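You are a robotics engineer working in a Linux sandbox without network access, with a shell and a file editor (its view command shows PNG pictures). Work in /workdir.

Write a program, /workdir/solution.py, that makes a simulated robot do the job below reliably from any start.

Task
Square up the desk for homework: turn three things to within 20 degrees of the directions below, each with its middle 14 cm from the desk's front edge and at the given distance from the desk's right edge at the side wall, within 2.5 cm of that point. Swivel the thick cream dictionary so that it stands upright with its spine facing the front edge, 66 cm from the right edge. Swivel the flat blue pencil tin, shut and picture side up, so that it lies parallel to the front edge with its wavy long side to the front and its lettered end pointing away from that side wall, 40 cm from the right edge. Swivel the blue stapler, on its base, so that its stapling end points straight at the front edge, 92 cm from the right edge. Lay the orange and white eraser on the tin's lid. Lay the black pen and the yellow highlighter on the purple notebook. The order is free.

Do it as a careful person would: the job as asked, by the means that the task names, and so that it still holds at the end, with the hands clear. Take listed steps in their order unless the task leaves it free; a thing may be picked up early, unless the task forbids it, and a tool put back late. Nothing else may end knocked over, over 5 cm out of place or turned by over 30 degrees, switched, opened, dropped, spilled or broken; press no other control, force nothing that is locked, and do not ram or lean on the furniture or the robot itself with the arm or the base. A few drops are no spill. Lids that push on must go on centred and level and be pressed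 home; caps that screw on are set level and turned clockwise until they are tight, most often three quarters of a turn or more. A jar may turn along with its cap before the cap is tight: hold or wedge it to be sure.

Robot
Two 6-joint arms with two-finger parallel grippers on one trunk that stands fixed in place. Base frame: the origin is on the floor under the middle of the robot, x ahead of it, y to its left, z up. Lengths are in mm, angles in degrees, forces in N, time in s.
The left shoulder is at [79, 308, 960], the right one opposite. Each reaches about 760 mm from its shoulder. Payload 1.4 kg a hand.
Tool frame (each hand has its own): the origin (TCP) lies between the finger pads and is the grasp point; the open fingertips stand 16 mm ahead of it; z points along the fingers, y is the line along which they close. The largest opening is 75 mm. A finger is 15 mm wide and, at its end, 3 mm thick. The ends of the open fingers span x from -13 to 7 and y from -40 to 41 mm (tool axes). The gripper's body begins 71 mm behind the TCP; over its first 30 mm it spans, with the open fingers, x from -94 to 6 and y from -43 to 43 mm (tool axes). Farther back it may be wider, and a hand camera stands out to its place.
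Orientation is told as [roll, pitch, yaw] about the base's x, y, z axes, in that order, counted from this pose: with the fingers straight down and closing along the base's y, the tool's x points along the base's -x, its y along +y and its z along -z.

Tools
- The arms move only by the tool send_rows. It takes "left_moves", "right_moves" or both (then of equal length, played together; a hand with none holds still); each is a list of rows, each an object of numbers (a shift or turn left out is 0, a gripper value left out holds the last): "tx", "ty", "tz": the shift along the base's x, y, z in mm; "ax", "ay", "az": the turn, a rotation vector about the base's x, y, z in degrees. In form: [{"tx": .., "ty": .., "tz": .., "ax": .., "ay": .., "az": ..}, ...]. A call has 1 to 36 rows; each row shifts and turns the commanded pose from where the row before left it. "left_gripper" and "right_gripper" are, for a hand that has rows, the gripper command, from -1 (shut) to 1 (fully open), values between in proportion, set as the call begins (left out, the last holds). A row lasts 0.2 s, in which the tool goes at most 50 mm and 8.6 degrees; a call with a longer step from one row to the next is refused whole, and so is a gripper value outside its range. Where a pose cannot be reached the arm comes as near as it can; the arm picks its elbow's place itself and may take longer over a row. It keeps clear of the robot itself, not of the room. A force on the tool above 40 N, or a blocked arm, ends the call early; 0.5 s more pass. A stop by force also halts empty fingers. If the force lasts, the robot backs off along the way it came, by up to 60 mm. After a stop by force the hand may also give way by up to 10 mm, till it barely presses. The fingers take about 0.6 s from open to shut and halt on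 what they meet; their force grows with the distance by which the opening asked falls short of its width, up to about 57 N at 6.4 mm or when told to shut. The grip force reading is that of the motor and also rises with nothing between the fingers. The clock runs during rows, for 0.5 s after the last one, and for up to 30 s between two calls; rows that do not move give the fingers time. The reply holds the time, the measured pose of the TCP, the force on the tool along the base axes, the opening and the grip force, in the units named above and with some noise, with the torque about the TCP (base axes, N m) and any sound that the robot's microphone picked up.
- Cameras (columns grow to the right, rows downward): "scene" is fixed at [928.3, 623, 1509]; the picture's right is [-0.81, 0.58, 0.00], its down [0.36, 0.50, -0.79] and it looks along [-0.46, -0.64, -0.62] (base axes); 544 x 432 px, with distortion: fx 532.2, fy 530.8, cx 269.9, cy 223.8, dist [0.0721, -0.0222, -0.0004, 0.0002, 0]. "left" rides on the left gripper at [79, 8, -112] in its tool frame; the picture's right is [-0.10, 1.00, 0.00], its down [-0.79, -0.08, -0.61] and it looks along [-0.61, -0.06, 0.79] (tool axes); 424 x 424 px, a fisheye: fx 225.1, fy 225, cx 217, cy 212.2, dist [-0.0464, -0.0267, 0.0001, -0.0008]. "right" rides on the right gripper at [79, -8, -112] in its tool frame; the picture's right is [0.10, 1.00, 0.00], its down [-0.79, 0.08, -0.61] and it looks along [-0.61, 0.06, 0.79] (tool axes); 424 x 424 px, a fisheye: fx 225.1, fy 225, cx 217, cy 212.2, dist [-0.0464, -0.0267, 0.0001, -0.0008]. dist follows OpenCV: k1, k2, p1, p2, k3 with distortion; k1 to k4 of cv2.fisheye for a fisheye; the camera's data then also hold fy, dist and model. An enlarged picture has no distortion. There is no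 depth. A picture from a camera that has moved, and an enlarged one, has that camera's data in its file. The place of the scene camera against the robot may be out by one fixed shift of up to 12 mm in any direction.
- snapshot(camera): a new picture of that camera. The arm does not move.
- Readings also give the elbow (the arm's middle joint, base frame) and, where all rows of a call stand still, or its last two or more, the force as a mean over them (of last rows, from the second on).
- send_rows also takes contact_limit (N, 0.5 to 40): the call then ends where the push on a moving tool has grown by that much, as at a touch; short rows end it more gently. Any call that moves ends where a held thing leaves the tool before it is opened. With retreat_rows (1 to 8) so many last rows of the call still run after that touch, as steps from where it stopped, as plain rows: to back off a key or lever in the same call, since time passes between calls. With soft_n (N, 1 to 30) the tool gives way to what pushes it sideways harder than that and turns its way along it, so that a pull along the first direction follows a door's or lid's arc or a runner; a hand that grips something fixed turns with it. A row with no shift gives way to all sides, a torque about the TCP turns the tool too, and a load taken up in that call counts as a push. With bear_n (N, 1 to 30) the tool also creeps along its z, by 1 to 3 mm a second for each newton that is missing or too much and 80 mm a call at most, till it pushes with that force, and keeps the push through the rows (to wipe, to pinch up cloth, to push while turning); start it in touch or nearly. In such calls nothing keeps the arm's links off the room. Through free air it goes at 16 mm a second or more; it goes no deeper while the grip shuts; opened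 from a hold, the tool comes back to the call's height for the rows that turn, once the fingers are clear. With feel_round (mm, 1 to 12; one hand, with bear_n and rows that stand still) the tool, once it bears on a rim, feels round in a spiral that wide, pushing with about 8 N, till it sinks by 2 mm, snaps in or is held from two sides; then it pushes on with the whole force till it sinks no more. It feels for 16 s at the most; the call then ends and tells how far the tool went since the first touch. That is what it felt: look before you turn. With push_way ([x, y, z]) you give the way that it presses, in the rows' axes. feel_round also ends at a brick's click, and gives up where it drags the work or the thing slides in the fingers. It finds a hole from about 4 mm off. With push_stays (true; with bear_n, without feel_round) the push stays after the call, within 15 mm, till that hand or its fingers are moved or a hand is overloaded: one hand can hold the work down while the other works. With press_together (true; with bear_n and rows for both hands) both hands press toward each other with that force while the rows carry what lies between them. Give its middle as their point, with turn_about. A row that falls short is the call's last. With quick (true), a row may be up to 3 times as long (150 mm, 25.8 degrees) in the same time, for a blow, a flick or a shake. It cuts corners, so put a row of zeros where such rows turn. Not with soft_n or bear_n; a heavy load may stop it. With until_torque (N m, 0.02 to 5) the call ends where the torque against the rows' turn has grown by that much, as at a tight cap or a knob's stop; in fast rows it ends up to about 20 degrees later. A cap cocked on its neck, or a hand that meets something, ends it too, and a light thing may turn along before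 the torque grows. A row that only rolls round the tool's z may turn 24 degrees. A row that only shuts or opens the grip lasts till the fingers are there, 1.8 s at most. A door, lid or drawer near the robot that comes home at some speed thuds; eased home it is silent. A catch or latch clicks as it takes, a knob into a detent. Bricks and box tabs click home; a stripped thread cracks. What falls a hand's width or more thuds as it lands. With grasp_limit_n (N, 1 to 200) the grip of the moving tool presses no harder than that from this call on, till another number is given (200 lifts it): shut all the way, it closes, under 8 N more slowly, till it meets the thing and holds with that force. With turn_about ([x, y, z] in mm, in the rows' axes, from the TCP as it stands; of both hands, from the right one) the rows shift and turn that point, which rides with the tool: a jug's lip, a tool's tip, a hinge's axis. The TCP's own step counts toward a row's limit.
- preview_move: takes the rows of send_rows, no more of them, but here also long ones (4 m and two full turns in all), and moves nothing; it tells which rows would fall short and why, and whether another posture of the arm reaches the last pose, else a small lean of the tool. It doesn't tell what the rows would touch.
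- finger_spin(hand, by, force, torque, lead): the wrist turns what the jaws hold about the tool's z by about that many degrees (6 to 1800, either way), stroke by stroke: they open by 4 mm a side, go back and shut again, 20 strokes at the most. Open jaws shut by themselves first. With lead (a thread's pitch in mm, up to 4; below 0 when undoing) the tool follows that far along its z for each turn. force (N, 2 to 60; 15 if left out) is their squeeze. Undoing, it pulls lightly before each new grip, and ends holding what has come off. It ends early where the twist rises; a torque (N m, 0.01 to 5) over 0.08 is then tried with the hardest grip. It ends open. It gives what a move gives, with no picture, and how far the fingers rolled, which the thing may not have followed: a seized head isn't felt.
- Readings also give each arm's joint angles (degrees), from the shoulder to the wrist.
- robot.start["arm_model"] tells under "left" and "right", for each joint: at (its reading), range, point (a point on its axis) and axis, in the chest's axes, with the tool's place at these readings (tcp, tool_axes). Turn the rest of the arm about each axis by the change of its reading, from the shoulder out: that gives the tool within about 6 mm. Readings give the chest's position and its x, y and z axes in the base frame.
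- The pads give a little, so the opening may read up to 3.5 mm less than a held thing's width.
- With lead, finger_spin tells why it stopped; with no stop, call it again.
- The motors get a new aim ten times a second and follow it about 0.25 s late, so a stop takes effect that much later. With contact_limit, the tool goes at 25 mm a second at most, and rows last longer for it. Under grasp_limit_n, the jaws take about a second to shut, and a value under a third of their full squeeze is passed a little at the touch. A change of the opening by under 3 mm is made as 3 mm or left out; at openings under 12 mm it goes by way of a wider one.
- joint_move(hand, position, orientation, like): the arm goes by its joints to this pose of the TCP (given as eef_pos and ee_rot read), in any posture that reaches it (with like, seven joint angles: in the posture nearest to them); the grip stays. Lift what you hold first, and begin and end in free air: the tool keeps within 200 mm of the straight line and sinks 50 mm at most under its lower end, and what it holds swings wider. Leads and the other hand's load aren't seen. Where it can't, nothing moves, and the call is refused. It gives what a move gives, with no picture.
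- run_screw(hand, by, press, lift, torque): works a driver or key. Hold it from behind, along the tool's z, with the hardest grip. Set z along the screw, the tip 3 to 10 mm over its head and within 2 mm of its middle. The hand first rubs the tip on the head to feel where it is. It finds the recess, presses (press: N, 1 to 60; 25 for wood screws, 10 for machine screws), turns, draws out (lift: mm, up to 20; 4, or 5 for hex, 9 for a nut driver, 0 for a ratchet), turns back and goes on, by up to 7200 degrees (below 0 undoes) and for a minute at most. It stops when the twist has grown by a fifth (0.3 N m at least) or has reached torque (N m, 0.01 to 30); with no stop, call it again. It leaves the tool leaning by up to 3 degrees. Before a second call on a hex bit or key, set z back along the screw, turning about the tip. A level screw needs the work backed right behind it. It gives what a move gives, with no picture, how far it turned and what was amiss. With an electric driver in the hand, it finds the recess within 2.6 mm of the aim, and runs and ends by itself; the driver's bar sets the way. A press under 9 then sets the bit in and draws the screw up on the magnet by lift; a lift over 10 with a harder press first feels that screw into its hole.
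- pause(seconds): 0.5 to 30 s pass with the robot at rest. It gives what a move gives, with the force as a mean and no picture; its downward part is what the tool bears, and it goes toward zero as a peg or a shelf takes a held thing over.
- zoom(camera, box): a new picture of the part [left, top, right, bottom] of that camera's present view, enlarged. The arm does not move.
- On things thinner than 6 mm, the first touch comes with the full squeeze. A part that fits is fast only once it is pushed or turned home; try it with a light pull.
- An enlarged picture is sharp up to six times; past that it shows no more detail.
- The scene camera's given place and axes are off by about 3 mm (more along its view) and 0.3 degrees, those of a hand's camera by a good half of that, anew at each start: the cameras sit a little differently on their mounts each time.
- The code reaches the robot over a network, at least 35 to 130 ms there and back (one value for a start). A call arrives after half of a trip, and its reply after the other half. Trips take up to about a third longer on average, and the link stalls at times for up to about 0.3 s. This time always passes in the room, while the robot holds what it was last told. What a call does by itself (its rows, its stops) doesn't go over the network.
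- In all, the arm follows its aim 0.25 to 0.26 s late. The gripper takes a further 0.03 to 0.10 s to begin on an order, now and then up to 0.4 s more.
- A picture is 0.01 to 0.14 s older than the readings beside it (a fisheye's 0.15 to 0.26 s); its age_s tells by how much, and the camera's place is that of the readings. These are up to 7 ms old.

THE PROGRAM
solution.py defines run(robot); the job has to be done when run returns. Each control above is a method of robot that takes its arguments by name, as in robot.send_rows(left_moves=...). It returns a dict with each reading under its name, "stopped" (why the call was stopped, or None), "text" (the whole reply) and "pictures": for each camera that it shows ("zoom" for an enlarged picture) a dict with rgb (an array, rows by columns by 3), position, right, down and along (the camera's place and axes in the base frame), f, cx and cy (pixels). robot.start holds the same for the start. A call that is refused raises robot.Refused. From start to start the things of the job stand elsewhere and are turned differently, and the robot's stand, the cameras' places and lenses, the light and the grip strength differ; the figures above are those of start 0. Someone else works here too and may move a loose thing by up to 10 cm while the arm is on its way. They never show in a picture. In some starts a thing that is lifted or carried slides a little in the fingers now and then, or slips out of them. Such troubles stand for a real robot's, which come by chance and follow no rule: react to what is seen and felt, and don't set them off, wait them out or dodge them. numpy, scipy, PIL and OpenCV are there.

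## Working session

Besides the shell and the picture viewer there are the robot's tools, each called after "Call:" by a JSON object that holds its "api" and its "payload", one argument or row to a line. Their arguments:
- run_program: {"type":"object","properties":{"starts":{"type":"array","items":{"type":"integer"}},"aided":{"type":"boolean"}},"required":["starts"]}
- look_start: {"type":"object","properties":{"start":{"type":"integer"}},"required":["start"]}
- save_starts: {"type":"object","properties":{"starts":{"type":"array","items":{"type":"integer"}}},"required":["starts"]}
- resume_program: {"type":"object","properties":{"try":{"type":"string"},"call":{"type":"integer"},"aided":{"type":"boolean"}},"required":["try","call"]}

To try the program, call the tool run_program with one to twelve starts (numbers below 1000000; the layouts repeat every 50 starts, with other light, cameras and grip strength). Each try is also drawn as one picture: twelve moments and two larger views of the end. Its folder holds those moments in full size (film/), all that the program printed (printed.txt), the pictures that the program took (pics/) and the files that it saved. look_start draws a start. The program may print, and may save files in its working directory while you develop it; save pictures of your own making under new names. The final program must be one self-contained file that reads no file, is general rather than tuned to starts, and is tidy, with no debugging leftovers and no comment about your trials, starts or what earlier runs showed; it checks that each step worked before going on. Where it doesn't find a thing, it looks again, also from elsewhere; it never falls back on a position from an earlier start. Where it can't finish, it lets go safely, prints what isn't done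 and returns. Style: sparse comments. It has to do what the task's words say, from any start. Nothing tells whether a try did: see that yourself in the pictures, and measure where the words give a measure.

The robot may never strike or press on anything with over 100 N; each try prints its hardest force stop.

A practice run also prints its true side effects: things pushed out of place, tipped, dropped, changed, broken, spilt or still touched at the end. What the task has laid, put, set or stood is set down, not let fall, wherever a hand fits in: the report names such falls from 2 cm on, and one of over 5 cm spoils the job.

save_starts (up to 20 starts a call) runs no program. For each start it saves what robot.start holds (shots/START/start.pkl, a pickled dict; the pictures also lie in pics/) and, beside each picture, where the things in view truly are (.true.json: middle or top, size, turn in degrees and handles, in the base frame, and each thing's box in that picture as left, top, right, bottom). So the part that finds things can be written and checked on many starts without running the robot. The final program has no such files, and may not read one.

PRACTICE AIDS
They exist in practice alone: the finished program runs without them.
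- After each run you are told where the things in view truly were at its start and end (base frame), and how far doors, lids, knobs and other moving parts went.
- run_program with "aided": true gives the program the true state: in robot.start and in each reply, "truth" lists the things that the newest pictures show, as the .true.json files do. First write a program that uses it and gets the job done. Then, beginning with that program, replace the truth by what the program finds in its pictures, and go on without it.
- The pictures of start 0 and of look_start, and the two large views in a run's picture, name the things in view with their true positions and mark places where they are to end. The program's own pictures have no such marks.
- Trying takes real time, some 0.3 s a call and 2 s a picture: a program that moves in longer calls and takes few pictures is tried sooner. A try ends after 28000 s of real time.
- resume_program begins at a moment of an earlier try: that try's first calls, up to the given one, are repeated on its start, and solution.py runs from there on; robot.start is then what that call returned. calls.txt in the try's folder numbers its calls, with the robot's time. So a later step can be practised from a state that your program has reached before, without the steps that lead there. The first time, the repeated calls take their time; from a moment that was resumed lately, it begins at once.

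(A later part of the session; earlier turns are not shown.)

Call:
{"api": "run_program", "payload": {
  "starts": [116,112,113,106],
  "aided": true
}}

```text
start 116: the program ran to its end; ended at 456 s after 249 calls; force stops 0; side effects: eraser tipped; pen was let fall 2 cm into its place; picture: runs/016_start116/film.png
truly, at the start (base frame, mm): book middle [610.0, 99.0, 887.0], turned -45.0 degrees; desk front strip top [505.0, 140.0, 780.0], turned -90.0 degrees; stapler middle [595.0, 266.0, 796.0], turned -50.0 degrees; highlighter middle [405.0, -219.0, 788.0], turned -100.0 degrees; notebook middle [583.0, -386.0, 786.0], turned 180.0 degrees; blue pencil tin middle [529.0, -132.0, 791.0], turned -40.0 degrees; eraser middle [419.0, 3.0, 786.0], turned -163.0 degrees; pen middle [427.0, -375.0, 785.0], turned 95.0 degrees; highlighter cap middle [396.0, -267.0, 788.0], turned -101.0 degrees; pencil tin lid middle [530.0, -130.0, 804.0], turned to -0.0 degrees (shut 0.0, open 130.0); stapler arm middle [596.0, 265.0, 821.0], turned to -0.0 degrees (shut 0.0, open 9.0)
truly, at the end (base frame, mm): book middle [508.0, 102.0, 887.0], turned -91.0 degrees; desk front strip top [505.0, 140.0, 780.0], turned -90.0 degrees; stapler middle [516.0, 362.0, 796.0], turned 0.0 degrees; highlighter middle [556.0, -382.0, 801.0], turned -78.0 degrees; notebook middle [583.0, -386.0, 786.0], turned 180.0 degrees; blue pencil tin middle [511.0, -156.0, 791.0], turned -91.0 degrees; eraser middle [459.0, -82.0, 791.0], turned -83.0 degrees; pen middle [508.0, -364.0, 798.0], turned 99.0 degrees; pencil tin lid middle [512.0, -155.0, 804.0], turned to -0.0 degrees (shut 0.0, open 130.0); stapler arm middle [517.0, 362.0, 821.0], turned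 to -0.0 degrees (shut 0.0, open 9.0); highlighter cap middle [555.0, -430.0, 801.0], turned -88.0 degrees
truly, parts that move: pencil tin lid turns from 0 (shut) to 130 (open) degrees: -0 at the start, -0 to -0 on the way, -0 at the end; stapler arm turns from 0 (shut) to 9 (open) degrees: -0 at the start, -0 to -0 on the way, -0 at the end; top drawer unit drawer slides from 0 (shut) to 445 (open) mm: 0 at the start, 0 to 0 on the way, 0 at the end; dark brown magazine cover turns from 0 (shut) to 180 (open) degrees: -0 at the start, -0 to -0 on the way, -0 at the end; navy magazine cover turns from 0 (shut) to 180 (open) degrees: -0 at the start, -0 to -0 on the way, -0 at the end; white basketball magazine cover turns from 0 (shut) to 180 (open) degrees: -0 at the start, -0 to -0 on the way, -0 at the end; thick reading book cover turns from 0 (shut) to 180 (open) degrees: -0 at the start, -0 to -0 on the way, -0 at the end; middle drawer unit drawer slides from 0 (shut) to 445 (open) mm: 0 at the start, 0 to 0 on the way, 0 at the end
Interrupted: injected loss
Interrupted: injected loss
Interrupted: injected loss
Interrupted: injected loss
Interrupted: injected loss
Interrupted: injected loss
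Not done: pen, eraser
calls 250 pics 104 cpu 138

start 112: the program ran to its end; ended at 298 s after 181 calls; force stops 0; side effects: eraser tipped; picture: runs/016_start112/film.png
truly, at the start (base frame, mm): book middle [651.0, 174.0, 887.0], turned -45.0 degrees; desk front strip top [555.0, 140.0, 780.0], turned -90.0 degrees; stapler middle [540.0, 330.0, 796.0], turned -50.0 degrees; highlighter middle [455.0, -219.0, 788.0], turned -100.0 degrees; notebook middle [615.0, -406.0, 786.0], turned -178.0 degrees; blue pencil tin middle [599.0, -181.0, 791.0], turned -40.0 degrees; eraser middle [541.0, -3.0, 786.0], turned 23.0 degrees; pen middle [482.0, -441.0, 785.0], turned -113.0 degrees; highlighter cap middle [446.0, -267.0, 788.0], turned -101.0 degrees; stapler arm middle [541.0, 329.0, 821.0], turned to -0.0 degrees (shut 0.0, open 9.0); pencil tin lid middle [600.0, -179.0, 804.0], turned to -0.0 degrees (shut 0.0, open 130.0)
truly, at the end (base frame, mm): book middle [560.0, 110.0, 887.0], turned -89.0 degrees; desk front strip top [555.0, 140.0, 780.0], turned -90.0 degrees; stapler middle [564.0, 366.0, 796.0], turned 0.0 degrees; highlighter middle [621.0, -372.0, 801.0], turned -169.0 degrees; notebook middle [615.0, -407.0, 786.0], turned -178.0 degrees; blue pencil tin middle [599.0, -181.0, 791.0], turned -40.0 degrees; eraser middle [595.0, -99.0, 791.0], turned -25.0 degrees; pen middle [594.0, -433.0, 797.0], turned -45.0 degrees; highlighter cap middle [572.0, -373.0, 801.0], turned -179.0 degrees; pencil tin lid middle [600.0, -179.0, 804.0], turned to -0.0 degrees (shut 0.0, open 130.0); stapler arm middle [565.0, 366.0, 821.0], turned to -0.0 degrees (shut 0.0, open 9.0)
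truly, parts that move: stapler arm turns from 0 (shut) to 9 (open) degrees: -0 at the start, -0 to -0 on the way, -0 at the end; pencil tin lid turns from 0 (shut) to 130 (open) degrees: -0 at the start, -0 to -0 on the way, -0 at the end; top drawer unit drawer slides from 0 (shut) to 445 (open) mm: 0 at the start, 0 to 0 on the way, 0 at the end; dark brown magazine cover turns from 0 (shut) to 180 (open) degrees: -0 at the start, -0 to -0 on the way, -0 at the end; navy magazine cover turns from 0 (shut) to 180 (open) degrees: -0 at the start, -0 to -0 on the way, -0 at the end; backpack zip pull turns from 0 (shut) to 175 (open) degrees: 25 at the start, 25 to 25 on the way, 25 at the end; green exercise book cover turns from 0 (shut) to 180 (open) degrees: -0 at the start, -0 to -0 on the way, -0 at the end; document case lid turns from 0 (shut) to 175 (open) degrees: -0 at the start, -0 to -0 on the way, -0 at the end
Interrupted: injected loss
Interrupted: the fingers landed on something
Interrupted: injected loss
Interrupted: injected loss
Interrupted: injected loss
Interrupted: injected loss
Not done: tin, eraser
calls 182 pics 52 cpu 43

start 113: the program ran to its end; ended at 329 s after 189 calls; force stops 0; side effects: none; picture: runs/016_start113/film.png
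truly, at the start (base frame, mm): book middle [457.0, 253.0, 887.0], turned -45.0 degrees; desk front strip top [505.0, 190.0, 780.0], turned -90.0 degrees; stapler middle [420.0, 450.0, 796.0], turned -50.0 degrees; highlighter middle [405.0, -169.0, 788.0], turned -100.0 degrees; notebook middle [567.0, -350.0, 786.0], turned -3.0 degrees; blue pencil tin middle [529.0, -82.0, 791.0], turned -40.0 degrees; eraser middle [400.0, 51.0, 786.0], turned 172.0 degrees; pen middle [411.0, -346.0, 785.0], turned 74.0 degrees; stapler arm middle [421.0, 449.0, 821.0], turned to -0.0 degrees (shut 0.0, open 9.0); highlighter cap middle [396.0, -217.0, 788.0], turned -101.0 degrees; pencil tin lid middle [530.0, -80.0, 804.0], turned to -0.0 degrees (shut 0.0, open 130.0)
truly, at the end (base frame, mm): book middle [504.0, 163.0, 887.0], turned -90.0 degrees; desk front strip top [505.0, 190.0, 780.0], turned -90.0 degrees; stapler middle [508.0, 416.0, 796.0], turned 0.0 degrees; highlighter middle [524.0, -305.0, 801.0], turned -16.0 degrees; notebook middle [567.0, -350.0, 786.0], turned -3.0 degrees; blue pencil tin middle [510.0, -99.0, 791.0], turned -90.0 degrees; eraser middle [511.0, -110.0, 811.0], turned -90.0 degrees; pen middle [575.0, -355.0, 806.0], turned 154.0 degrees; highlighter cap middle [520.0, -354.0, 801.0], turned -81.0 degrees; stapler arm middle [509.0, 416.0, 821.0], turned to -0.0 degrees (shut 0.0, open 9.0); pencil tin lid middle [511.0, -98.0, 804.0], turned to -0.0 degrees (shut 0.0, open 130.0)
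truly, parts that move: stapler arm turns from 0 (shut) to 9 (open) degrees: -0 at the start, -0 to -0 on the way, -0 at the end; pencil tin lid turns from 0 (shut) to 130 (open) degrees: -0 at the start, -0 to 0.1 on the way, -0 at the end; top drawer unit drawer slides from 0 (shut) to 445 (open) mm: 0 at the start, 0 to 0 on the way, 0 at the end; dark brown magazine cover turns from 0 (shut) to 180 (open) degrees: -0 at the start, -0 to -0 on the way, -0 at the end; navy magazine cover turns from 0 (shut) to 180 (open) degrees: -0 at the start, -0 to -0 on the way, -0 at the end; thick reading book cover turns from 0 (shut) to 180 (open) degrees: -0 at the start, -0 to -0 on the way, -0 at the end; backpack zip pull turns from 0 (shut) to 175 (open) degrees: 25 at the start, 25 to 25 on the way, 25 at the end; white basketball magazine cover turns from 0 (shut) to 180 (open) degrees: -0 at the start, -0 to -0 on the way, -0 at the end
Interrupted: injected loss
Interrupted: injected loss
Interrupted: injected loss
Interrupted: injected loss
Interrupted: injected loss
Interrupted: injected loss
Done.
calls 190 pics 53 cpu 36

start 106: the program ran to its end; ended at 317 s after 177 calls; force stops 0; side effects: none; picture: runs/016_start106/film.png
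truly, at the start (base frame, mm): book middle [490.0, 136.0, 887.0], turned -45.0 degrees; desk front strip top [505.0, 140.0, 780.0], turned -90.0 degrees; stapler middle [617.0, 443.0, 796.0], turned -50.0 degrees; highlighter middle [405.0, -219.0, 788.0], turned -100.0 degrees; notebook middle [565.0, -395.0, 786.0], turned 71.0 degrees; blue pencil tin middle [547.0, -162.0, 791.0], turned -40.0 degrees; eraser middle [509.0, 8.0, 786.0], turned 1.0 degrees; pen middle [420.0, -400.0, 785.0], turned -90.0 degrees; highlighter cap middle [396.0, -267.0, 788.0], turned -101.0 degrees; pencil tin lid middle [548.0, -160.0, 804.0], turned to -0.0 degrees (shut 0.0, open 130.0); stapler arm middle [618.0, 442.0, 821.0], turned to -0.0 degrees (shut 0.0, open 9.0)
truly, at the end (base frame, mm): book middle [504.0, 111.0, 887.0], turned -89.0 degrees; desk front strip top [505.0, 140.0, 780.0], turned -90.0 degrees; stapler middle [505.0, 367.0, 796.0], turned 0.0 degrees; highlighter middle [547.0, -391.0, 801.0], turned -164.0 degrees; notebook middle [565.0, -395.0, 786.0], turned 71.0 degrees; blue pencil tin middle [508.0, -156.0, 791.0], turned -90.0 degrees; eraser middle [505.0, -140.0, 811.0], turned 89.0 degrees; pen middle [520.0, -335.0, 798.0], turned -13.0 degrees; pencil tin lid middle [510.0, -155.0, 804.0], turned to -0.0 degrees (shut 0.0, open 130.0); highlighter cap middle [499.0, -398.0, 801.0], turned -170.0 degrees; stapler arm middle [506.0, 367.0, 821.0], turned to -0.0 degrees (shut 0.0, open 9.0)
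truly, parts that move: pencil tin lid turns from 0 (shut) to 130 (open) degrees: -0 at the start, -0 to -0 on the way, -0 at the end; stapler arm turns from 0 (shut) to 9 (open) degrees: -0 at the start, -0 to -0 on the way, -0 at the end; top drawer unit drawer slides from 0 (shut) to 445 (open) mm: 0 at the start, 0 to 0 on the way, 0 at the end; dark brown magazine cover turns from 0 (shut) to 180 (open) degrees: -0 at the start, -0 to -0 on the way, -0 at the end; navy magazine cover turns from 0 (shut) to 180 (open) degrees: -0 at the start, -0 to -0 on the way, -0 at the end; thick reading book cover turns from 0 (shut) to 180 (open) degrees: -0 at the start, -0 to -0 on the way, -0 at the end; white basketball magazine cover turns from 0 (shut) to 180 (open) degrees: -0 at the start, -0 to -0 on the way, -0 at the end; backpack zip pull turns from 0 (shut) to 175 (open) degrees: 25 at the start, 25 to 25 on the way, 25 at the end
Interrupted: injected loss
Interrupted: injected loss
Interrupted: injected loss
Interrupted: injected loss
Interrupted: injected loss
Done.
calls 178 pics 50 cpu 38
```

```bash
cd /workdir; cat dev/build.sh; wc -l dev/p*.py; cat dev/p0_base.py dev/p1_shapes.py
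```

```text
#!/bin/sh
cd /workdir/dev; cat p0_base.py p1_shapes.py p2_view.py p3_find.py p4_arm.py p5_world.py p6_plan.py p7_work.py > ../solution.py
[ "$1" = final ] || cat devtail.py >> ../solution.py
   85 dev/p0_base.py
   86 dev/p1_shapes.py
  209 dev/p2_view.py
  173 dev/p3_find.py
  192 dev/p4_arm.py
  260 dev/p5_world.py
  294 dev/p6_plan.py
  249 dev/p7_work.py
 1548 total
"""Square up the desk: swivel the dictionary, tin and stapler into place and lay the small things on top."""
from collections import namedtuple
from contextlib import suppress
from itertools import chain

import cv2
import numpy as np
from scipy.sparse.csgraph import shortest_path
from scipy.spatial import ConvexHull
from scipy.spatial.transform import Rotation

DESK_Z = 780.0
UP = np.array([0.0, 0.0, 1.0])
DOWN = np.diag([-1.0, 1.0, -1.0])


# ---------------------------------------------------------------- geometry

def turn(v):
    return cv2.Rodrigues(np.radians(np.asarray(v, float)))[0]


def turn_of(R):
    return Rotation.from_matrix(R).as_rotvec(degrees=True)


def about_z(a):
    c, s = np.cos(np.radians(a)), np.sin(np.radians(a))
    o = np.zeros_like(c)
    return np.stack([c, -s, o, s, c, o, o, o, o + 1], -1).reshape(*o.shape, 3, 3)


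def wrap(a, period=360.0):
    return (a + period / 2) % period - period / 2


def unit(v):
    return v / (np.linalg.norm(v, axis=-1, keepdims=True) + 1e-9)


def box(x0, x1, y0, y1, z0, z1):
    return np.array([(x, y, z) for x in (x0, x1) for y in (y0, y1) for z in (z0, z1)], float)


def rod(half, radius, sides):
    a = (np.arange(sides) + 0.5) * 2 * np.pi / sides
    r = radius / np.cos(np.pi / sides)
    return np.array([(x, r * np.sin(t), radius - r * np.cos(t)) for x in (-half, half) for t in a])


def flat(outline, z):
    return np.c_[np.array(outline, float), np.full(len(outline), float(z))]


def placed(points, pose, z=0.0):
    return points @ about_z(pose[2]).T + [pose[0], pose[1], DESK_Z + z]


def relative(points, pose, z=0.0):
    return (points - np.array([pose[0], pose[1], DESK_Z + z])) @ about_z(pose[2])


def faces(points):
    return np.unique(ConvexHull(points).equations.round(4), axis=0)


def along_edges(starts, ends, step):
    """Points about step apart on the given segments, with their directions."""
    length = np.linalg.norm(ends - starts, axis=1)
    total = np.cumsum(length)
    n = max(2, int(total[-1] / step))
    s = (np.arange(n) + 0.5) * total[-1] / n
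    i = np.searchsorted(total, s)
    way = unit(ends - starts)[i]
    return ends[i] - way * (total[i] - s)[:, None], way


def blocked(eye, points, planes, grow=0.0):
    """Which of the lines from eye to the points pass through a convex body."""
    n, room = planes[:, :3], grow - planes[:, 3] - planes[:, :3] @ eye
    rate = (points - eye) @ n.T
    t = room / np.where(np.abs(rate) < 1e-9, 1e-9, rate)
    enter = np.where(rate < 0, t, 0.0).max(-1)
    leave = np.where(rate >= 0, t, 1.0).min(-1)
    return np.maximum(enter, 0.0) < np.minimum(leave, 1.0)


# ---------------------------------------------------------------- what things look like
# Each shape has its middle at the origin, its length along x and its foot at z = 0.
# The dictionary's spine, the tin's lettering and the stapler's mouth are at -x.
# The eraser is centred on its orange sleeve, with room for the bare end on either side.

TIN_LID = [(-115, -12), (-112, -20), (-105, -26), (-98, -28.5), (-87, -30), (-76, -30), (-64, -27.3), (-53, -26.7),
           (-42, -28), (-18, -34), (-10, -34), (15, -31.3), (51, -32.5), (71, -30.5), (86, -27.3), (93, -23.5),
           (103, -11), (112, 4), (115, 14), (112.5, 23), (106, 29.5), (99, 32), (76, 34), (-82, 34), (-92, 30.7),
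           (-98, 26.5), (-106, 13.5), (-113, -3)]
COVER = [(-105, -71), (-102, -74), (102, -74), (105, -71), (105, 71), (102, 74), (-102, 74), (-105, 71)]
SOLE = [(x * a, y * b) for x, y in ((75, 10), (72, 16), (66, 19)) for a in (-1, 1) for b in (-1, 1)]
# Sections of the stapler's arched blue shell: x, half width, height of the middle, half thickness.
SHELL = np.array([(-69, 7.3, 50.4, 3), (-62.7, 14.6, 50.4, 5.4), (-35, 16.6, 51.2, 7), (0, 16.9, 48.4, 7.1),
                  (35, 16.7, 42, 6.9), (65.2, 16, 35.2, 5.5), (70.2, 10.2, 34.3, 5)])
PROFILE = [(0.5, -1), (1.02, -0.5), (0.93, 0.85), (0.3, 1)]


def shell(sections):
    return np.array([(x, side * w * a, z + h * b) for x, w, z, h in sections for a, b in PROFILE for side in (-1, 1)])


class Shape:
    def __init__(self, cue, size, skin, level, solid=True, ends=360, unbent=None):
        self.cue, self.size, self.skin, self.level, self.solid, self.ends = cue, size, skin, level, solid, ends
        self.body = box(-size[0] / 2, size[0] / 2, -size[1] / 2, size[1] / 2, 0, size[2])
        self.planes = faces(self.body)
        self.unbent = skin if unbent is None else unbent

    def contour(self, eye, step):
        """Points and directions (anticlockwise from above) of the coloured part's rim, as seen from eye."""
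        ring = self.skin
        if self.solid:
            shadow = (self.unbent[:, :2] - eye[:2]) / np.maximum(eye[2] - self.unbent[:, 2:], 1.0)
            ring = ring[cv2.convexHull(shadow.astype(np.float32), returnPoints=False)[:, 0]]
        return along_edges(ring, np.roll(ring, -1, 0), step)


class SleeveShape(Shape):
    def contour(self, eye, step):
        starts, ends = self.skin.copy(), np.roll(self.skin, -1, 0)
        near = (starts[:, 1] == ends[:, 1]) & (eye[1] / starts[:, 1] > 1)
        starts[near, 2] = ends[near, 2] = 1.5
        return along_edges(starts, ends, step * 0.6)


class BookShape(Shape):
    def contour(self, eye, step):
        low, top = self.skin, self.skin + UP * self.size[2]
        side = np.roll(low, -1, 0) - low
        seen = np.einsum('ij,ij->i', np.cross(side, UP), eye - low) > 0
        rim = seen | (eye[2] > top[0, 2])
        upright = seen != np.roll(seen, 1)
        upright |= seen & (np.abs(low[:, 1]) > 25)
        starts = np.r_[low[seen], top[rim], low[upright]]
        ends = np.r_[(low + side)[seen], (top + side)[rim], top[upright]]
        return along_edges(starts, ends, step * 1.5)


class DeskShape(Shape):
    def contour(self, eye, step):
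        return along_edges(np.array([[0.0, 1300, 0]]), np.zeros((1, 3)), step * 1.5)


SHAPES = {
    'desk': DeskShape('any', (1, 1, 1), np.zeros((1, 3)), 0),
    'book': BookShape('any', (150, 52, 215),
                      flat([(-69.5, -26), (75, -26), (75, 26), (-69.5, 26), (-74.5, 10), (-74.5, -10)], 0), 215),
    'notebook': Shape('purple', (210, 152, 13), flat(COVER, 13), 13, solid=False, ends=180),
    'tin': Shape('blue', (230, 68, 25), flat(TIN_LID, 23), 24, solid=False),
    'stapler': Shape('blue', (150, 38, 59), shell(SHELL), 44, unbent=shell(SHELL * [1, 1, 0, 1] + [0, 0, 46, 0])),
    'sole': Shape('dark', (150, 38, 8), np.r_[flat(SOLE, 0), flat(SOLE, 7)], 7),
    'highlighter': Shape('yellow', (120, 17, 17), rod(60, 8.5, 8), 9, ends=180),
    'eraser': SleeveShape('orange', (84, 22, 12), flat([(-18, -11), (18, -11), (18, 11), (-18, 11)], 12), 9, ends=180),
    'pen': Shape('dark', (142, 11, 10), rod(58, 5, 12), 5, ends=180),
}

# The gripper in its tool frame. A finger is given outward from its pad.
FINGER = np.array([(-4, 0, 17), (3, 0, 17), (-4, 4, 17), (3, 4, 17), (7, 0, 0), (2, 0, -58), (2, 31, -58),
                   (-50, 0, -70), (-50, 38, -70), (-20, 0, 0)], float)
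PALM = box(-94, 3, -66, 66, -200, -60)


def gripper_planes(width):
    return [faces((FINGER + [0, width / 2, 0]) * [1, side, 1]) for side in (-1, 1)] + [faces(PALM)]
```

```bash
cd /workdir; cat dev/p2_view.py dev/p3_find.py
```

```text
# ---------------------------------------------------------------- pictures

def white_balance(rgb):
    px = rgb.reshape(-1, 3).astype(np.float32)
    px = px[px.mean(1) > np.percentile(px.mean(1), 55)]
    return 1 / np.median(px / px.mean(1, keepdims=True), axis=0)


class View:
    """A picture with its camera. tool: the gripper's pose in that camera's frame; screens: balls that hide things."""

    def __init__(self, picture, gain, tool=None, width=75.0):
        self.rgb = picture['rgb'].astype(np.float32) * gain.astype(np.float32)
        self.size = np.array(self.rgb.shape[1::-1])
        self.f = np.array([picture['f'], picture.get('fy', picture['f'])])
        self.c = np.array([picture['cx'], picture['cy']])
        self.model, self.dist = picture.get('model'), picture.get('dist')
        u, _, v = np.linalg.svd(np.stack([picture['right'], picture['down'], picture['along']], 1))
        self.pos, self.R = np.array(picture['position'], float), u @ v
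        self.tool = tool
        self.gripper = gripper_planes(width) if tool else []
        self.screens = np.zeros((0, 4))
        self.maps = {}

    def pixels(self, q):
        if self.model == 'fisheye':
            r = np.hypot(q[..., 0], q[..., 1]) + 1e-9
            t = np.minimum(np.arctan2(r, q[..., 2]), 1.3)
            n = q[..., :2] * (t * np.polyval([*self.dist[::-1], 1], t * t) / r)[..., None]
        else:
            n = q[..., :2] / np.maximum(q[..., 2:], 1.0)
            if self.model:
                k1, k2, p1, p2, k3 = self.dist
                x, y = n[..., 0], n[..., 1]
                r2 = np.minimum(x * x + y * y, 1.5)
                n = n * np.polyval([k3, k2, k1, 1], r2)[..., None] + np.stack(
                    [2 * p1 * x * y + p2 * (r2 + 2 * x * x), p1 * (r2 + 2 * y * y) + 2 * p2 * x * y], -1)
        return n * self.f + self.c

    def project(self, points):
        return self.pixels((points - self.pos) @ self.R)

    def shows(self, points, uv=None):
        uv = self.project(points) if uv is None else uv
        ok = ((uv > 3) & (uv < self.size - 4)).all(-1)
        if self.model == 'fisheye':
            ok &= np.linalg.norm(uv - self.c, axis=-1) < 216
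        if len(self.screens):
            rays, to = unit(points - self.pos), self.screens[:, :3] - self.pos
            far = np.linalg.norm(to, axis=1)
            ok &= (rays @ to.T < np.sqrt(np.maximum(far ** 2 - self.screens[:, 3] ** 2, 0))).all(-1)
        if self.tool:
            at, axes = self.tool
            eye, points = -at @ axes, ((points - self.pos) @ self.R - at) @ axes
            for planes in self.gripper:
                ok &= ~blocked(eye, points, planes, 2.5)
        return ok

    def cue(self, name):
        """Channels that rise inside a thing of that colour and are level on anything grey."""
        if name not in self.maps:
            r, g, b = np.moveaxis(cv2.GaussianBlur(self.rgb, (0, 0), 0.7), -1, 0)
            self.maps[name] = {
                'light': lambda: np.maximum(np.maximum(r, g), b) + 12,
                'yellow': lambda: np.minimum(r, g) - b,
                'orange': lambda: r - (g + b) / 2,
                'purple': lambda: (r + b) / 2 - g,
                'blue': lambda: np.maximum(b - r, 0.7 * (r - g)),
                'dark': lambda: -self.cue('light'),
                'any': lambda: np.stack([(r + g + b) / 3, r + g - 2 * b], -1),
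            }[name]()
        return self.maps[name]

    def likeness(self, name):
        """0 to 1: how much each pixel has that colour."""
        key = name + '?'
        if key not in self.maps:
            r, g, b = np.moveaxis(cv2.GaussianBlur(self.rgb, (0, 0), 0.8), -1, 0) / self.cue('light')
            self.maps[key] = {
                'yellow': lambda: ramp(np.minimum(r, g) - b, 0.2, 0.4) * ramp(g - r, -0.25, -0.12),
                'orange': lambda: ramp(r - b, 0.3, 0.48) * ramp(r - g, 0.18, 0.3) * ramp(g - b, 0.03, 0.14),
                'purple': lambda: ramp(np.minimum(r, b) - g, 0.04, 0.13) * ramp(b - r, -0.05, 0.05),
                'blue': lambda: ramp(b - r, 0.3, 0.45) * ramp(g - r, -0.05, 0.05),
                'cream': lambda: ramp(r + g - 2 * b, 0.08, 0.2) * ramp(b - g, -0.4, -0.3) * ramp(g - r, -0.25, -0.15),
                'gaudy': lambda: ramp(np.maximum(b - r, r - g), 0.25, 0.42),
            }[name]()
        return self.maps[key]


def ramp(v, low, high):
    return np.clip((v - low) / (high - low), 0, 1).astype(np.float32)


def sample(image, uv):
    uv = np.asarray(uv, np.float32)
    if uv.ndim == 2:
        return sample(image, uv[None])[0]
    return cv2.remap(image, uv[..., 0], uv[..., 1], cv2.INTER_LINEAR, borderMode=cv2.BORDER_REPLICATE)


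def find_edges(view, cue, uv, normals, reach):
    """How far along each normal the picture's edge lies, and how distinct it is (0 to 1)."""
    t = np.arange(-reach - 2, reach + 3, dtype=float)
    tangents = normals[:, ::-1] * [1, -1]
    line = uv[:, None] + t[None, :, None] * normals[:, None]
    image = view.cue(cue)
    profile = sum(sample(image, line + k * tangents[:, None]) for k in (-1.3, 0, 1.3)) / 3
    light = sample(view.cue('light'), line)
    light = np.maximum(light[:, :-2], light[:, 2:])
    fall = profile[:, :-2] - profile[:, 2:]
    fall = np.linalg.norm(fall, axis=-1) * 1.8 if cue == 'any' else np.maximum(fall, 0)
    strength = fall / light
    mid = fall[:, 1:-1]
    score = np.where((mid >= fall[:, :-2]) & (mid >= fall[:, 2:]), np.sqrt(strength[:, 1:-1]), 0)
    if reach > 4 and cue not in ('any', 'dark'):
        like = sample(view.likeness('gaudy' if cue == 'blue' else cue), np.concatenate(
            [line[:, 2:-2] + k * normals[:, None] for k in (-2.5, 3, 7)]))
        inside, outside, beyond = np.split(like, 3)
        score = score * (0.1 + inside) * (1.1 - np.maximum(outside, beyond))
    score = score * np.exp(-(t[2:-2] / reach) ** 2)
    rows, i = np.arange(len(uv)), score.argmax(1)
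    a, b, c = (fall[rows, i + k] for k in range(3))
    offset = t[i + 2] + np.clip((a - c) / np.minimum(2 * (a - 2 * b + c), -1e-6), -0.6, 0.6)
    return offset, ramp(strength[rows, i + 1], 0.035, 0.11) * (score[rows, i] > 0)


class Mark:
    """A thing as one picture sees it."""

    def __init__(self, name, pose, z=0.0):
        self.name, self.shape, self.pose, self.z = name, SHAPES[name], np.array(pose, float), z
        self.count, self.seen, self.support = 0, 0.0, 0.0

    def worth(self):
        return self.support * (1 + self.seen)

    def covers(self, points, inset=0.0):
        return (np.abs(relative(points, self.pose)[..., :2]) < self.shape.body[-1, :2] - inset).all(-1)

    def hides(self, view, points, grow=2.0):
        if self.name == 'desk':
            return np.zeros(points.shape[:-1], bool)
        return blocked(relative(view.pos, self.pose, self.z), relative(points, self.pose, self.z),
                       self.shape.planes, grow)

    def measure(self, view, others, reach):
        eye = relative(view.pos, self.pose, self.z)
        points, ways = self.shape.contour(eye, 2.0)
        world = placed(points, self.pose, self.z)
        uv = view.project(world)
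        run = np.cumsum(np.minimum(np.linalg.norm(np.diff(uv, axis=0, prepend=uv[:1]), axis=1), 4.0)) // 4
        keep = np.diff(run, prepend=-1) > 0
        points, ways, world, uv = points[keep], ways[keep], world[keep], uv[keep]
        ok = view.shows(world, uv)
        for other in others:
            if other is not self and (other.z + other.shape.size[2] > self.z + self.shape.level + 1):
                ok &= ~other.hides(view, world)
        self.count, self.seen, self.support = int(ok.sum()), ok.mean(), 0.0
        if self.count < 6:
            return None
        step = view.project(placed(points + ways, self.pose, self.z))[ok] - uv[ok]
        normals = unit(step)[:, ::-1] * [-1, 1]
        offset, weight = find_edges(view, self.shape.cue, uv[ok], normals, reach)
        self.support = float(np.mean(weight * np.exp(-(offset / 2.2) ** 2)))
        return points[ok], uv[ok] + offset[:, None] * normals, normals, weight


def fit(view, marks, prior, reaches, bystanders=(), start=None):
    """Move the camera and the marks until their contours lie on the picture's edges.
    The unknowns are the camera's shift and turn, then x, y and yaw of each mark; prior is their covariance.
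    Returns their change and their new covariance."""
    pos, R, poses = view.pos, view.R, [m.pose.copy() for m in marks]
    stiffness = np.linalg.inv(prior)

    def apply(x):
        view.pos, view.R = pos + x[:3], turn(x[3:6]) @ R
        for k, m in enumerate(marks):
            m.pose = poses[k] + x[6 + 3 * k:9 + 3 * k]

    x, H = np.zeros(len(prior)) if start is None else start, stiffness
    apply(x)
    for reach in reaches:
        found = [m.measure(view, [*marks, *bystanders], reach) for m in marks]
        for scale in (0.6, 0.35, 0.25):
            H, g = stiffness.copy(), -stiffness @ x
            for k, (m, edges) in enumerate(zip(marks, found)):
                if edges is None:
                    continue
                points, target, normals, weight = edges
                world = placed(points, m.pose, m.z)
                uv = view.project(world)
                slope = np.stack([((view.project(world + 0.1 * e) - uv) * normals).sum(1) * 10 for e in np.eye(3)], 1)
                spin = np.radians(np.cross(world - view.pos, slope))
                swivel = np.radians(np.cross(world - [*m.pose[:2], 0], slope))[:, 2:]
                J = np.c_[-slope, -spin, slope[:, :2], swivel]
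                miss = ((target - uv) * normals).sum(1)
                noise = 0.6 ** 2 + (0.5 * np.linalg.norm(slope, axis=1)) ** 2
                w = weight / (1 + miss ** 2 / (noise + (scale * reach) ** 2)) ** 2
                w = w / (noise + (0.15 * reach) ** 2) / (1 + len(w) / 40)
                i = np.r_[0:6, 6 + 3 * k:9 + 3 * k]
                H[np.ix_(i, i)] += (J.T * w) @ J
                g[i] += J.T @ (w * miss)
            x = x + np.linalg.solve(H, g)
            apply(x)
    for m in marks:
        m.measure(view, [*marks, *bystanders], 4)
    return x, np.linalg.inv(H)


# ---------------------------------------------------------------- finding things

def height_of(base):
    return base.shape.size[2] if base else 0


def peaks(score, count, floor, apart):
    score, found = score.copy(), []
    while len(found) < count and score.max() > floor:
        i, j = np.unravel_index(score.argmax(), score.shape)
        found.append((i, j))
        score[max(0, i - apart):i + apart + 1, max(0, j - apart):j + apart + 1] = floor
    return found


def guesses(view, name, area, base, marks):
    """Poses on the desk, or on base, at which the picture has a patch of the thing's colour and outline."""
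    shape = SHAPES[name]
    res = 2.0 if shape.size[1] < 30 else 4.0
    x, y = np.meshgrid(np.arange(area[0], area[1], res), np.arange(area[2], area[3], res), indexing='ij')
    points = np.stack([x, y, np.full(x.shape, DESK_Z + shape.level + height_of(base))], -1)
    uv = view.project(points)
    ok = view.shows(points, uv)
    for m in marks:
        ok &= m.covers(points, 8) if m is base else ~m.hides(view, points, 7 if name == 'pen' else 2)
    if ok.sum() < 50:
        return []
    if name == 'pen':
        light = sample(view.cue('light'), uv)
        like = ramp(1 - light / cv2.morphologyEx(light, cv2.MORPH_CLOSE, np.ones((13, 13))), 0.12, 0.35)
    elif name == 'book':
        like = sample(view.likeness('cream'), uv) * sample(view.cue('light'), uv)
        top = np.sort(like[ok])[-min(150, ok.sum())] + 1
        like = ramp(like, 0.65 * top, 0.9 * top)
    elif shape.cue == 'blue':
        blue = sample(view.cue('blue'), uv) / sample(view.cue('light'), uv)
        like = ramp(cv2.morphologyEx(blue, cv2.MORPH_TOPHAT, np.ones((25, 25))), 0.08, 0.22)
    else:
        like = sample(view.likeness(shape.cue), uv)
    outline = shape.skin[:, :2]
    if shape.solid:
        outline = cv2.convexHull(outline.astype(np.float32))[:, 0]
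    half = int((np.abs(outline).max() + 25) / res)
    hit, spill = ((2 * like - 0.8) * ok).astype(np.float32), (like * ok).astype(np.float32)
    scores, yaws = [], np.arange(0, 180, 12 if name == 'eraser' else 5)
    for yaw in yaws:
        inside = np.zeros((2 * half + 1,) * 2, np.uint8)
        corners = (outline @ about_z(yaw)[:2, :2].T / res + half)[:, ::-1]
        cv2.fillPoly(inside, [np.round(corners * 16).astype(np.int32)], 1, shift=4)
        ring = cv2.dilate(inside, np.ones((9, 9))) - cv2.dilate(inside, np.ones((3, 3)))
        scores.append(cv2.filter2D(hit, -1, inside / inside.sum(), borderType=cv2.BORDER_CONSTANT)
                      - cv2.filter2D(spill, -1, ring / ring.sum(), borderType=cv2.BORDER_CONSTANT))
    scores = np.array(scores)
    best = scores.max(0)
    return [np.array([area[0] + i * res, area[2] + j * res, yaws[scores[:, i, j].argmax()]])
            for i, j in peaks(best, 4, max(0.12, 0.4 * best.max()), int(20 / res))]


def patch(view, mark, others, x, y, z):
    """Colours and visibility on a grid of points in the thing's own frame."""
    points = placed(np.stack(np.meshgrid(x, y, z, indexing='ij'), -1).reshape(-1, 3).astype(float), mark.pose, mark.z)
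    uv = view.project(points)
    ok = view.shows(points, uv)
    for other in others:
        if other.name != mark.name and other.z + other.shape.size[2] > mark.z + min(z) + 3:
            ok &= ~other.hides(view, points)
    return sample(view.rgb, uv), ok


def spine_gap(view, mark, others, end):
    """How clearly the book's top has, at that end, the dark gap between pages and spine."""
    rgb, ok = patch(view, mark, others, end * np.arange(56, 80, 0.5), np.linspace(-12, 12, 5), [215])
    light = rgb.mean(1).reshape(-1, 5)
    gap = cv2.morphologyEx(light, cv2.MORPH_BLACKHAT, np.ones((21, 1))) / (np.median(light) + 5)
    return float(ramp(np.median(gap.max(0)), 0.05, 0.25)) if ok.all() else np.nan


def title(view, mark, others):
    """Positive if the cover in view has lettering just where it should, or none where it should not."""
    eye = relative(view.pos, mark.pose)
    side = np.sign(eye[1])
    squareness = (abs(eye[1]) - 26) / np.linalg.norm(eye - [0, 0, 130])
    rgb, ok = patch(view, mark, others, np.linspace(-45, 45, 31), [26 * side], np.arange(80, 190, 2.0))
    if squareness < 0.15 or ok.mean() < 0.6:
        return 0.0
    light = rgb.mean(1).reshape(31, -1)
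    paper = cv2.morphologyEx(light, cv2.MORPH_CLOSE, np.ones((1, 15)))
    ink = np.percentile((1 - light / (paper + 5)).ravel()[ok], 93)
    return -side * (2 * ramp(ink, 0.1, 0.22) - 1) * min(1.0, 3 * squareness)


def facing(view, mark, others):
    """Evidence that the thing points the way its pose says; it is lower if the thing is end for end."""
    if mark.name == 'tin':
        total = 0.0
        for side in (1, -1):
            rgb, ok = patch(view, mark, others, side * np.linspace(0, 80, 17), side * np.linspace(-27, -12, 5), [24])
            turquoise = ramp((rgb[:, 1] - rgb[:, 0]) / (rgb.max(1) + 12), 0.05, 0.2)
            total += side * np.mean((2 * turquoise - 1) * ok)
        return total + 3 * mark.support
    if mark.name == 'book':
        gaps = [spine_gap(view, mark, others, end) for end in (-1, 1)]
        return title(view, mark, others) + np.nan_to_num(gaps[0] - gaps[1])
    if mark.name == 'stapler':
        sole = Mark('sole', mark.pose, mark.z)
        sole.measure(view, others, 5)
        return 4 * sole.support + 3 * mark.support
    return 0.0


def lies_free(view, mark, others):
    """Whether a dark streak has the same ground on both sides, unlike the dark side of another thing."""
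    sides = [patch(view, mark, others, np.linspace(-50, 50, 15), [y], [5]) for y in (-13, 13)]
    tints = [np.median((rgb / (rgb.mean(1, keepdims=True) + 12))[ok], axis=0) for rgb, ok in sides if ok.sum() > 3]
    return len(tints) == 2 and np.abs(tints[0] - tints[1]).max() < 0.12


def spot(view, name, area, base, marks, hint):
    """Matches for a thing in this part of the picture, each with how sure its direction is.
    hint is a yaw that is thought likely, and how sure that is."""
    shape, pos, R, found = SHAPES[name], view.pos, view.R, []
    for pose in guesses(view, name, area, base, marks):
        scale = view.f[0] / np.linalg.norm(placed(np.zeros(3), pose) - view.pos)
        reaches, ways = [max(3, int(r * scale)) for r in (14, 10, 7, 4, 2)], []
        for yaw in pose[2] + np.arange(0, shape.ends, 180):
            mark = Mark(name, [*pose[:2], yaw], height_of(base))
            fit(view, [mark], np.diag([1e-4] * 6 + [12, 12, 8]) ** 2, reaches, marks)
            view.pos, view.R = pos, R
            ways.append((facing(view, mark, marks) + hint[1] * np.cos(np.radians(yaw - hint[0])) / 2, mark))
        ways.sort(key=lambda way: -way[0])
        liking, mark = ways[0]
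        if mark.support > 0.68 and mark.count >= 14 and mark.seen > 0.4 and (name != 'pen' or lies_free(view, mark, marks)):
            found.append((mark, min(liking - ways[-1][0], 3.0)))
    return found


def plain_grid(view, pose, xs, ys):
    """Log colours on a grid in the frame of pose, and where it shows nothing colourful."""
    points = placed(np.stack(np.meshgrid(xs, ys, [0.0], indexing='ij'), -1)[:, :, 0], pose)
    uv = view.project(points)
    log = np.log(sample(view.rgb, uv) + 12)
    plain = view.shows(points, uv) & (np.ptp(log, axis=-1) < 0.4)
    return log, cv2.erode(plain.astype(np.uint8), np.ones((11, 11))) > 0


def front_edge(views):
    """A pose on the desk's front edge: of the long lines that the views share, the one next to the desk's top."""
    xs, yaws = np.arange(180, 560, 2.0), np.arange(-6, 6.1, 0.5)
    cover = np.zeros((len(yaws), len(xs) - 3))
    for k, yaw in enumerate(yaws):
        for view in views:
            log, plain = plain_grid(view, (0, 0, yaw), xs, np.arange(-550, 550, 3.0))
            smooth = cv2.blur(log, (11, 2))
            step = ramp(np.linalg.norm(smooth[3:] - smooth[:-3], axis=-1), 0.04, 0.16) * plain[1:-2]
            cover[k] += step.sum(1) / np.maximum(plain[1:-2].sum(1), 170)
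    cover = cv2.blur(cover, (3, 1))
    k, i = max(peaks(cover, 3, 0.85 * cover.max(), 12), key=lambda line: line[1])
    return about_z(yaws[k]) @ [xs[i + 1], 0, yaws[k]]


def wall_line(view, front):
    """How distinct the thin seam between the desk's top and the side wall is, and the corner that it gives."""
    ys, best = np.arange(-900, -200, 1.0), (-1.0, front)
    for pose in front + np.outer([-0.5, 0, 0.5], UP):
        log, plain = plain_grid(view, pose, np.arange(5, 340, 2.0), ys)
        light = cv2.blur(log.mean(-1), (2, 9))
        ridge = np.maximum(cv2.morphologyEx(light, cv2.MORPH_TOPHAT, np.ones((1, 11))),
                           cv2.morphologyEx(light, cv2.MORPH_BLACKHAT, np.ones((1, 11))))
        seam = (ramp(cv2.dilate(ridge, np.ones((1, 3))), 0.02, 0.09) * plain).sum(0) / np.maximum(plain.sum(0), 100)
        best = max(best, (seam.max(), front + about_z(pose[2]) @ [0, ys[seam.argmax()] - 2, 0]), key=lambda b: b[0])
    return best
```

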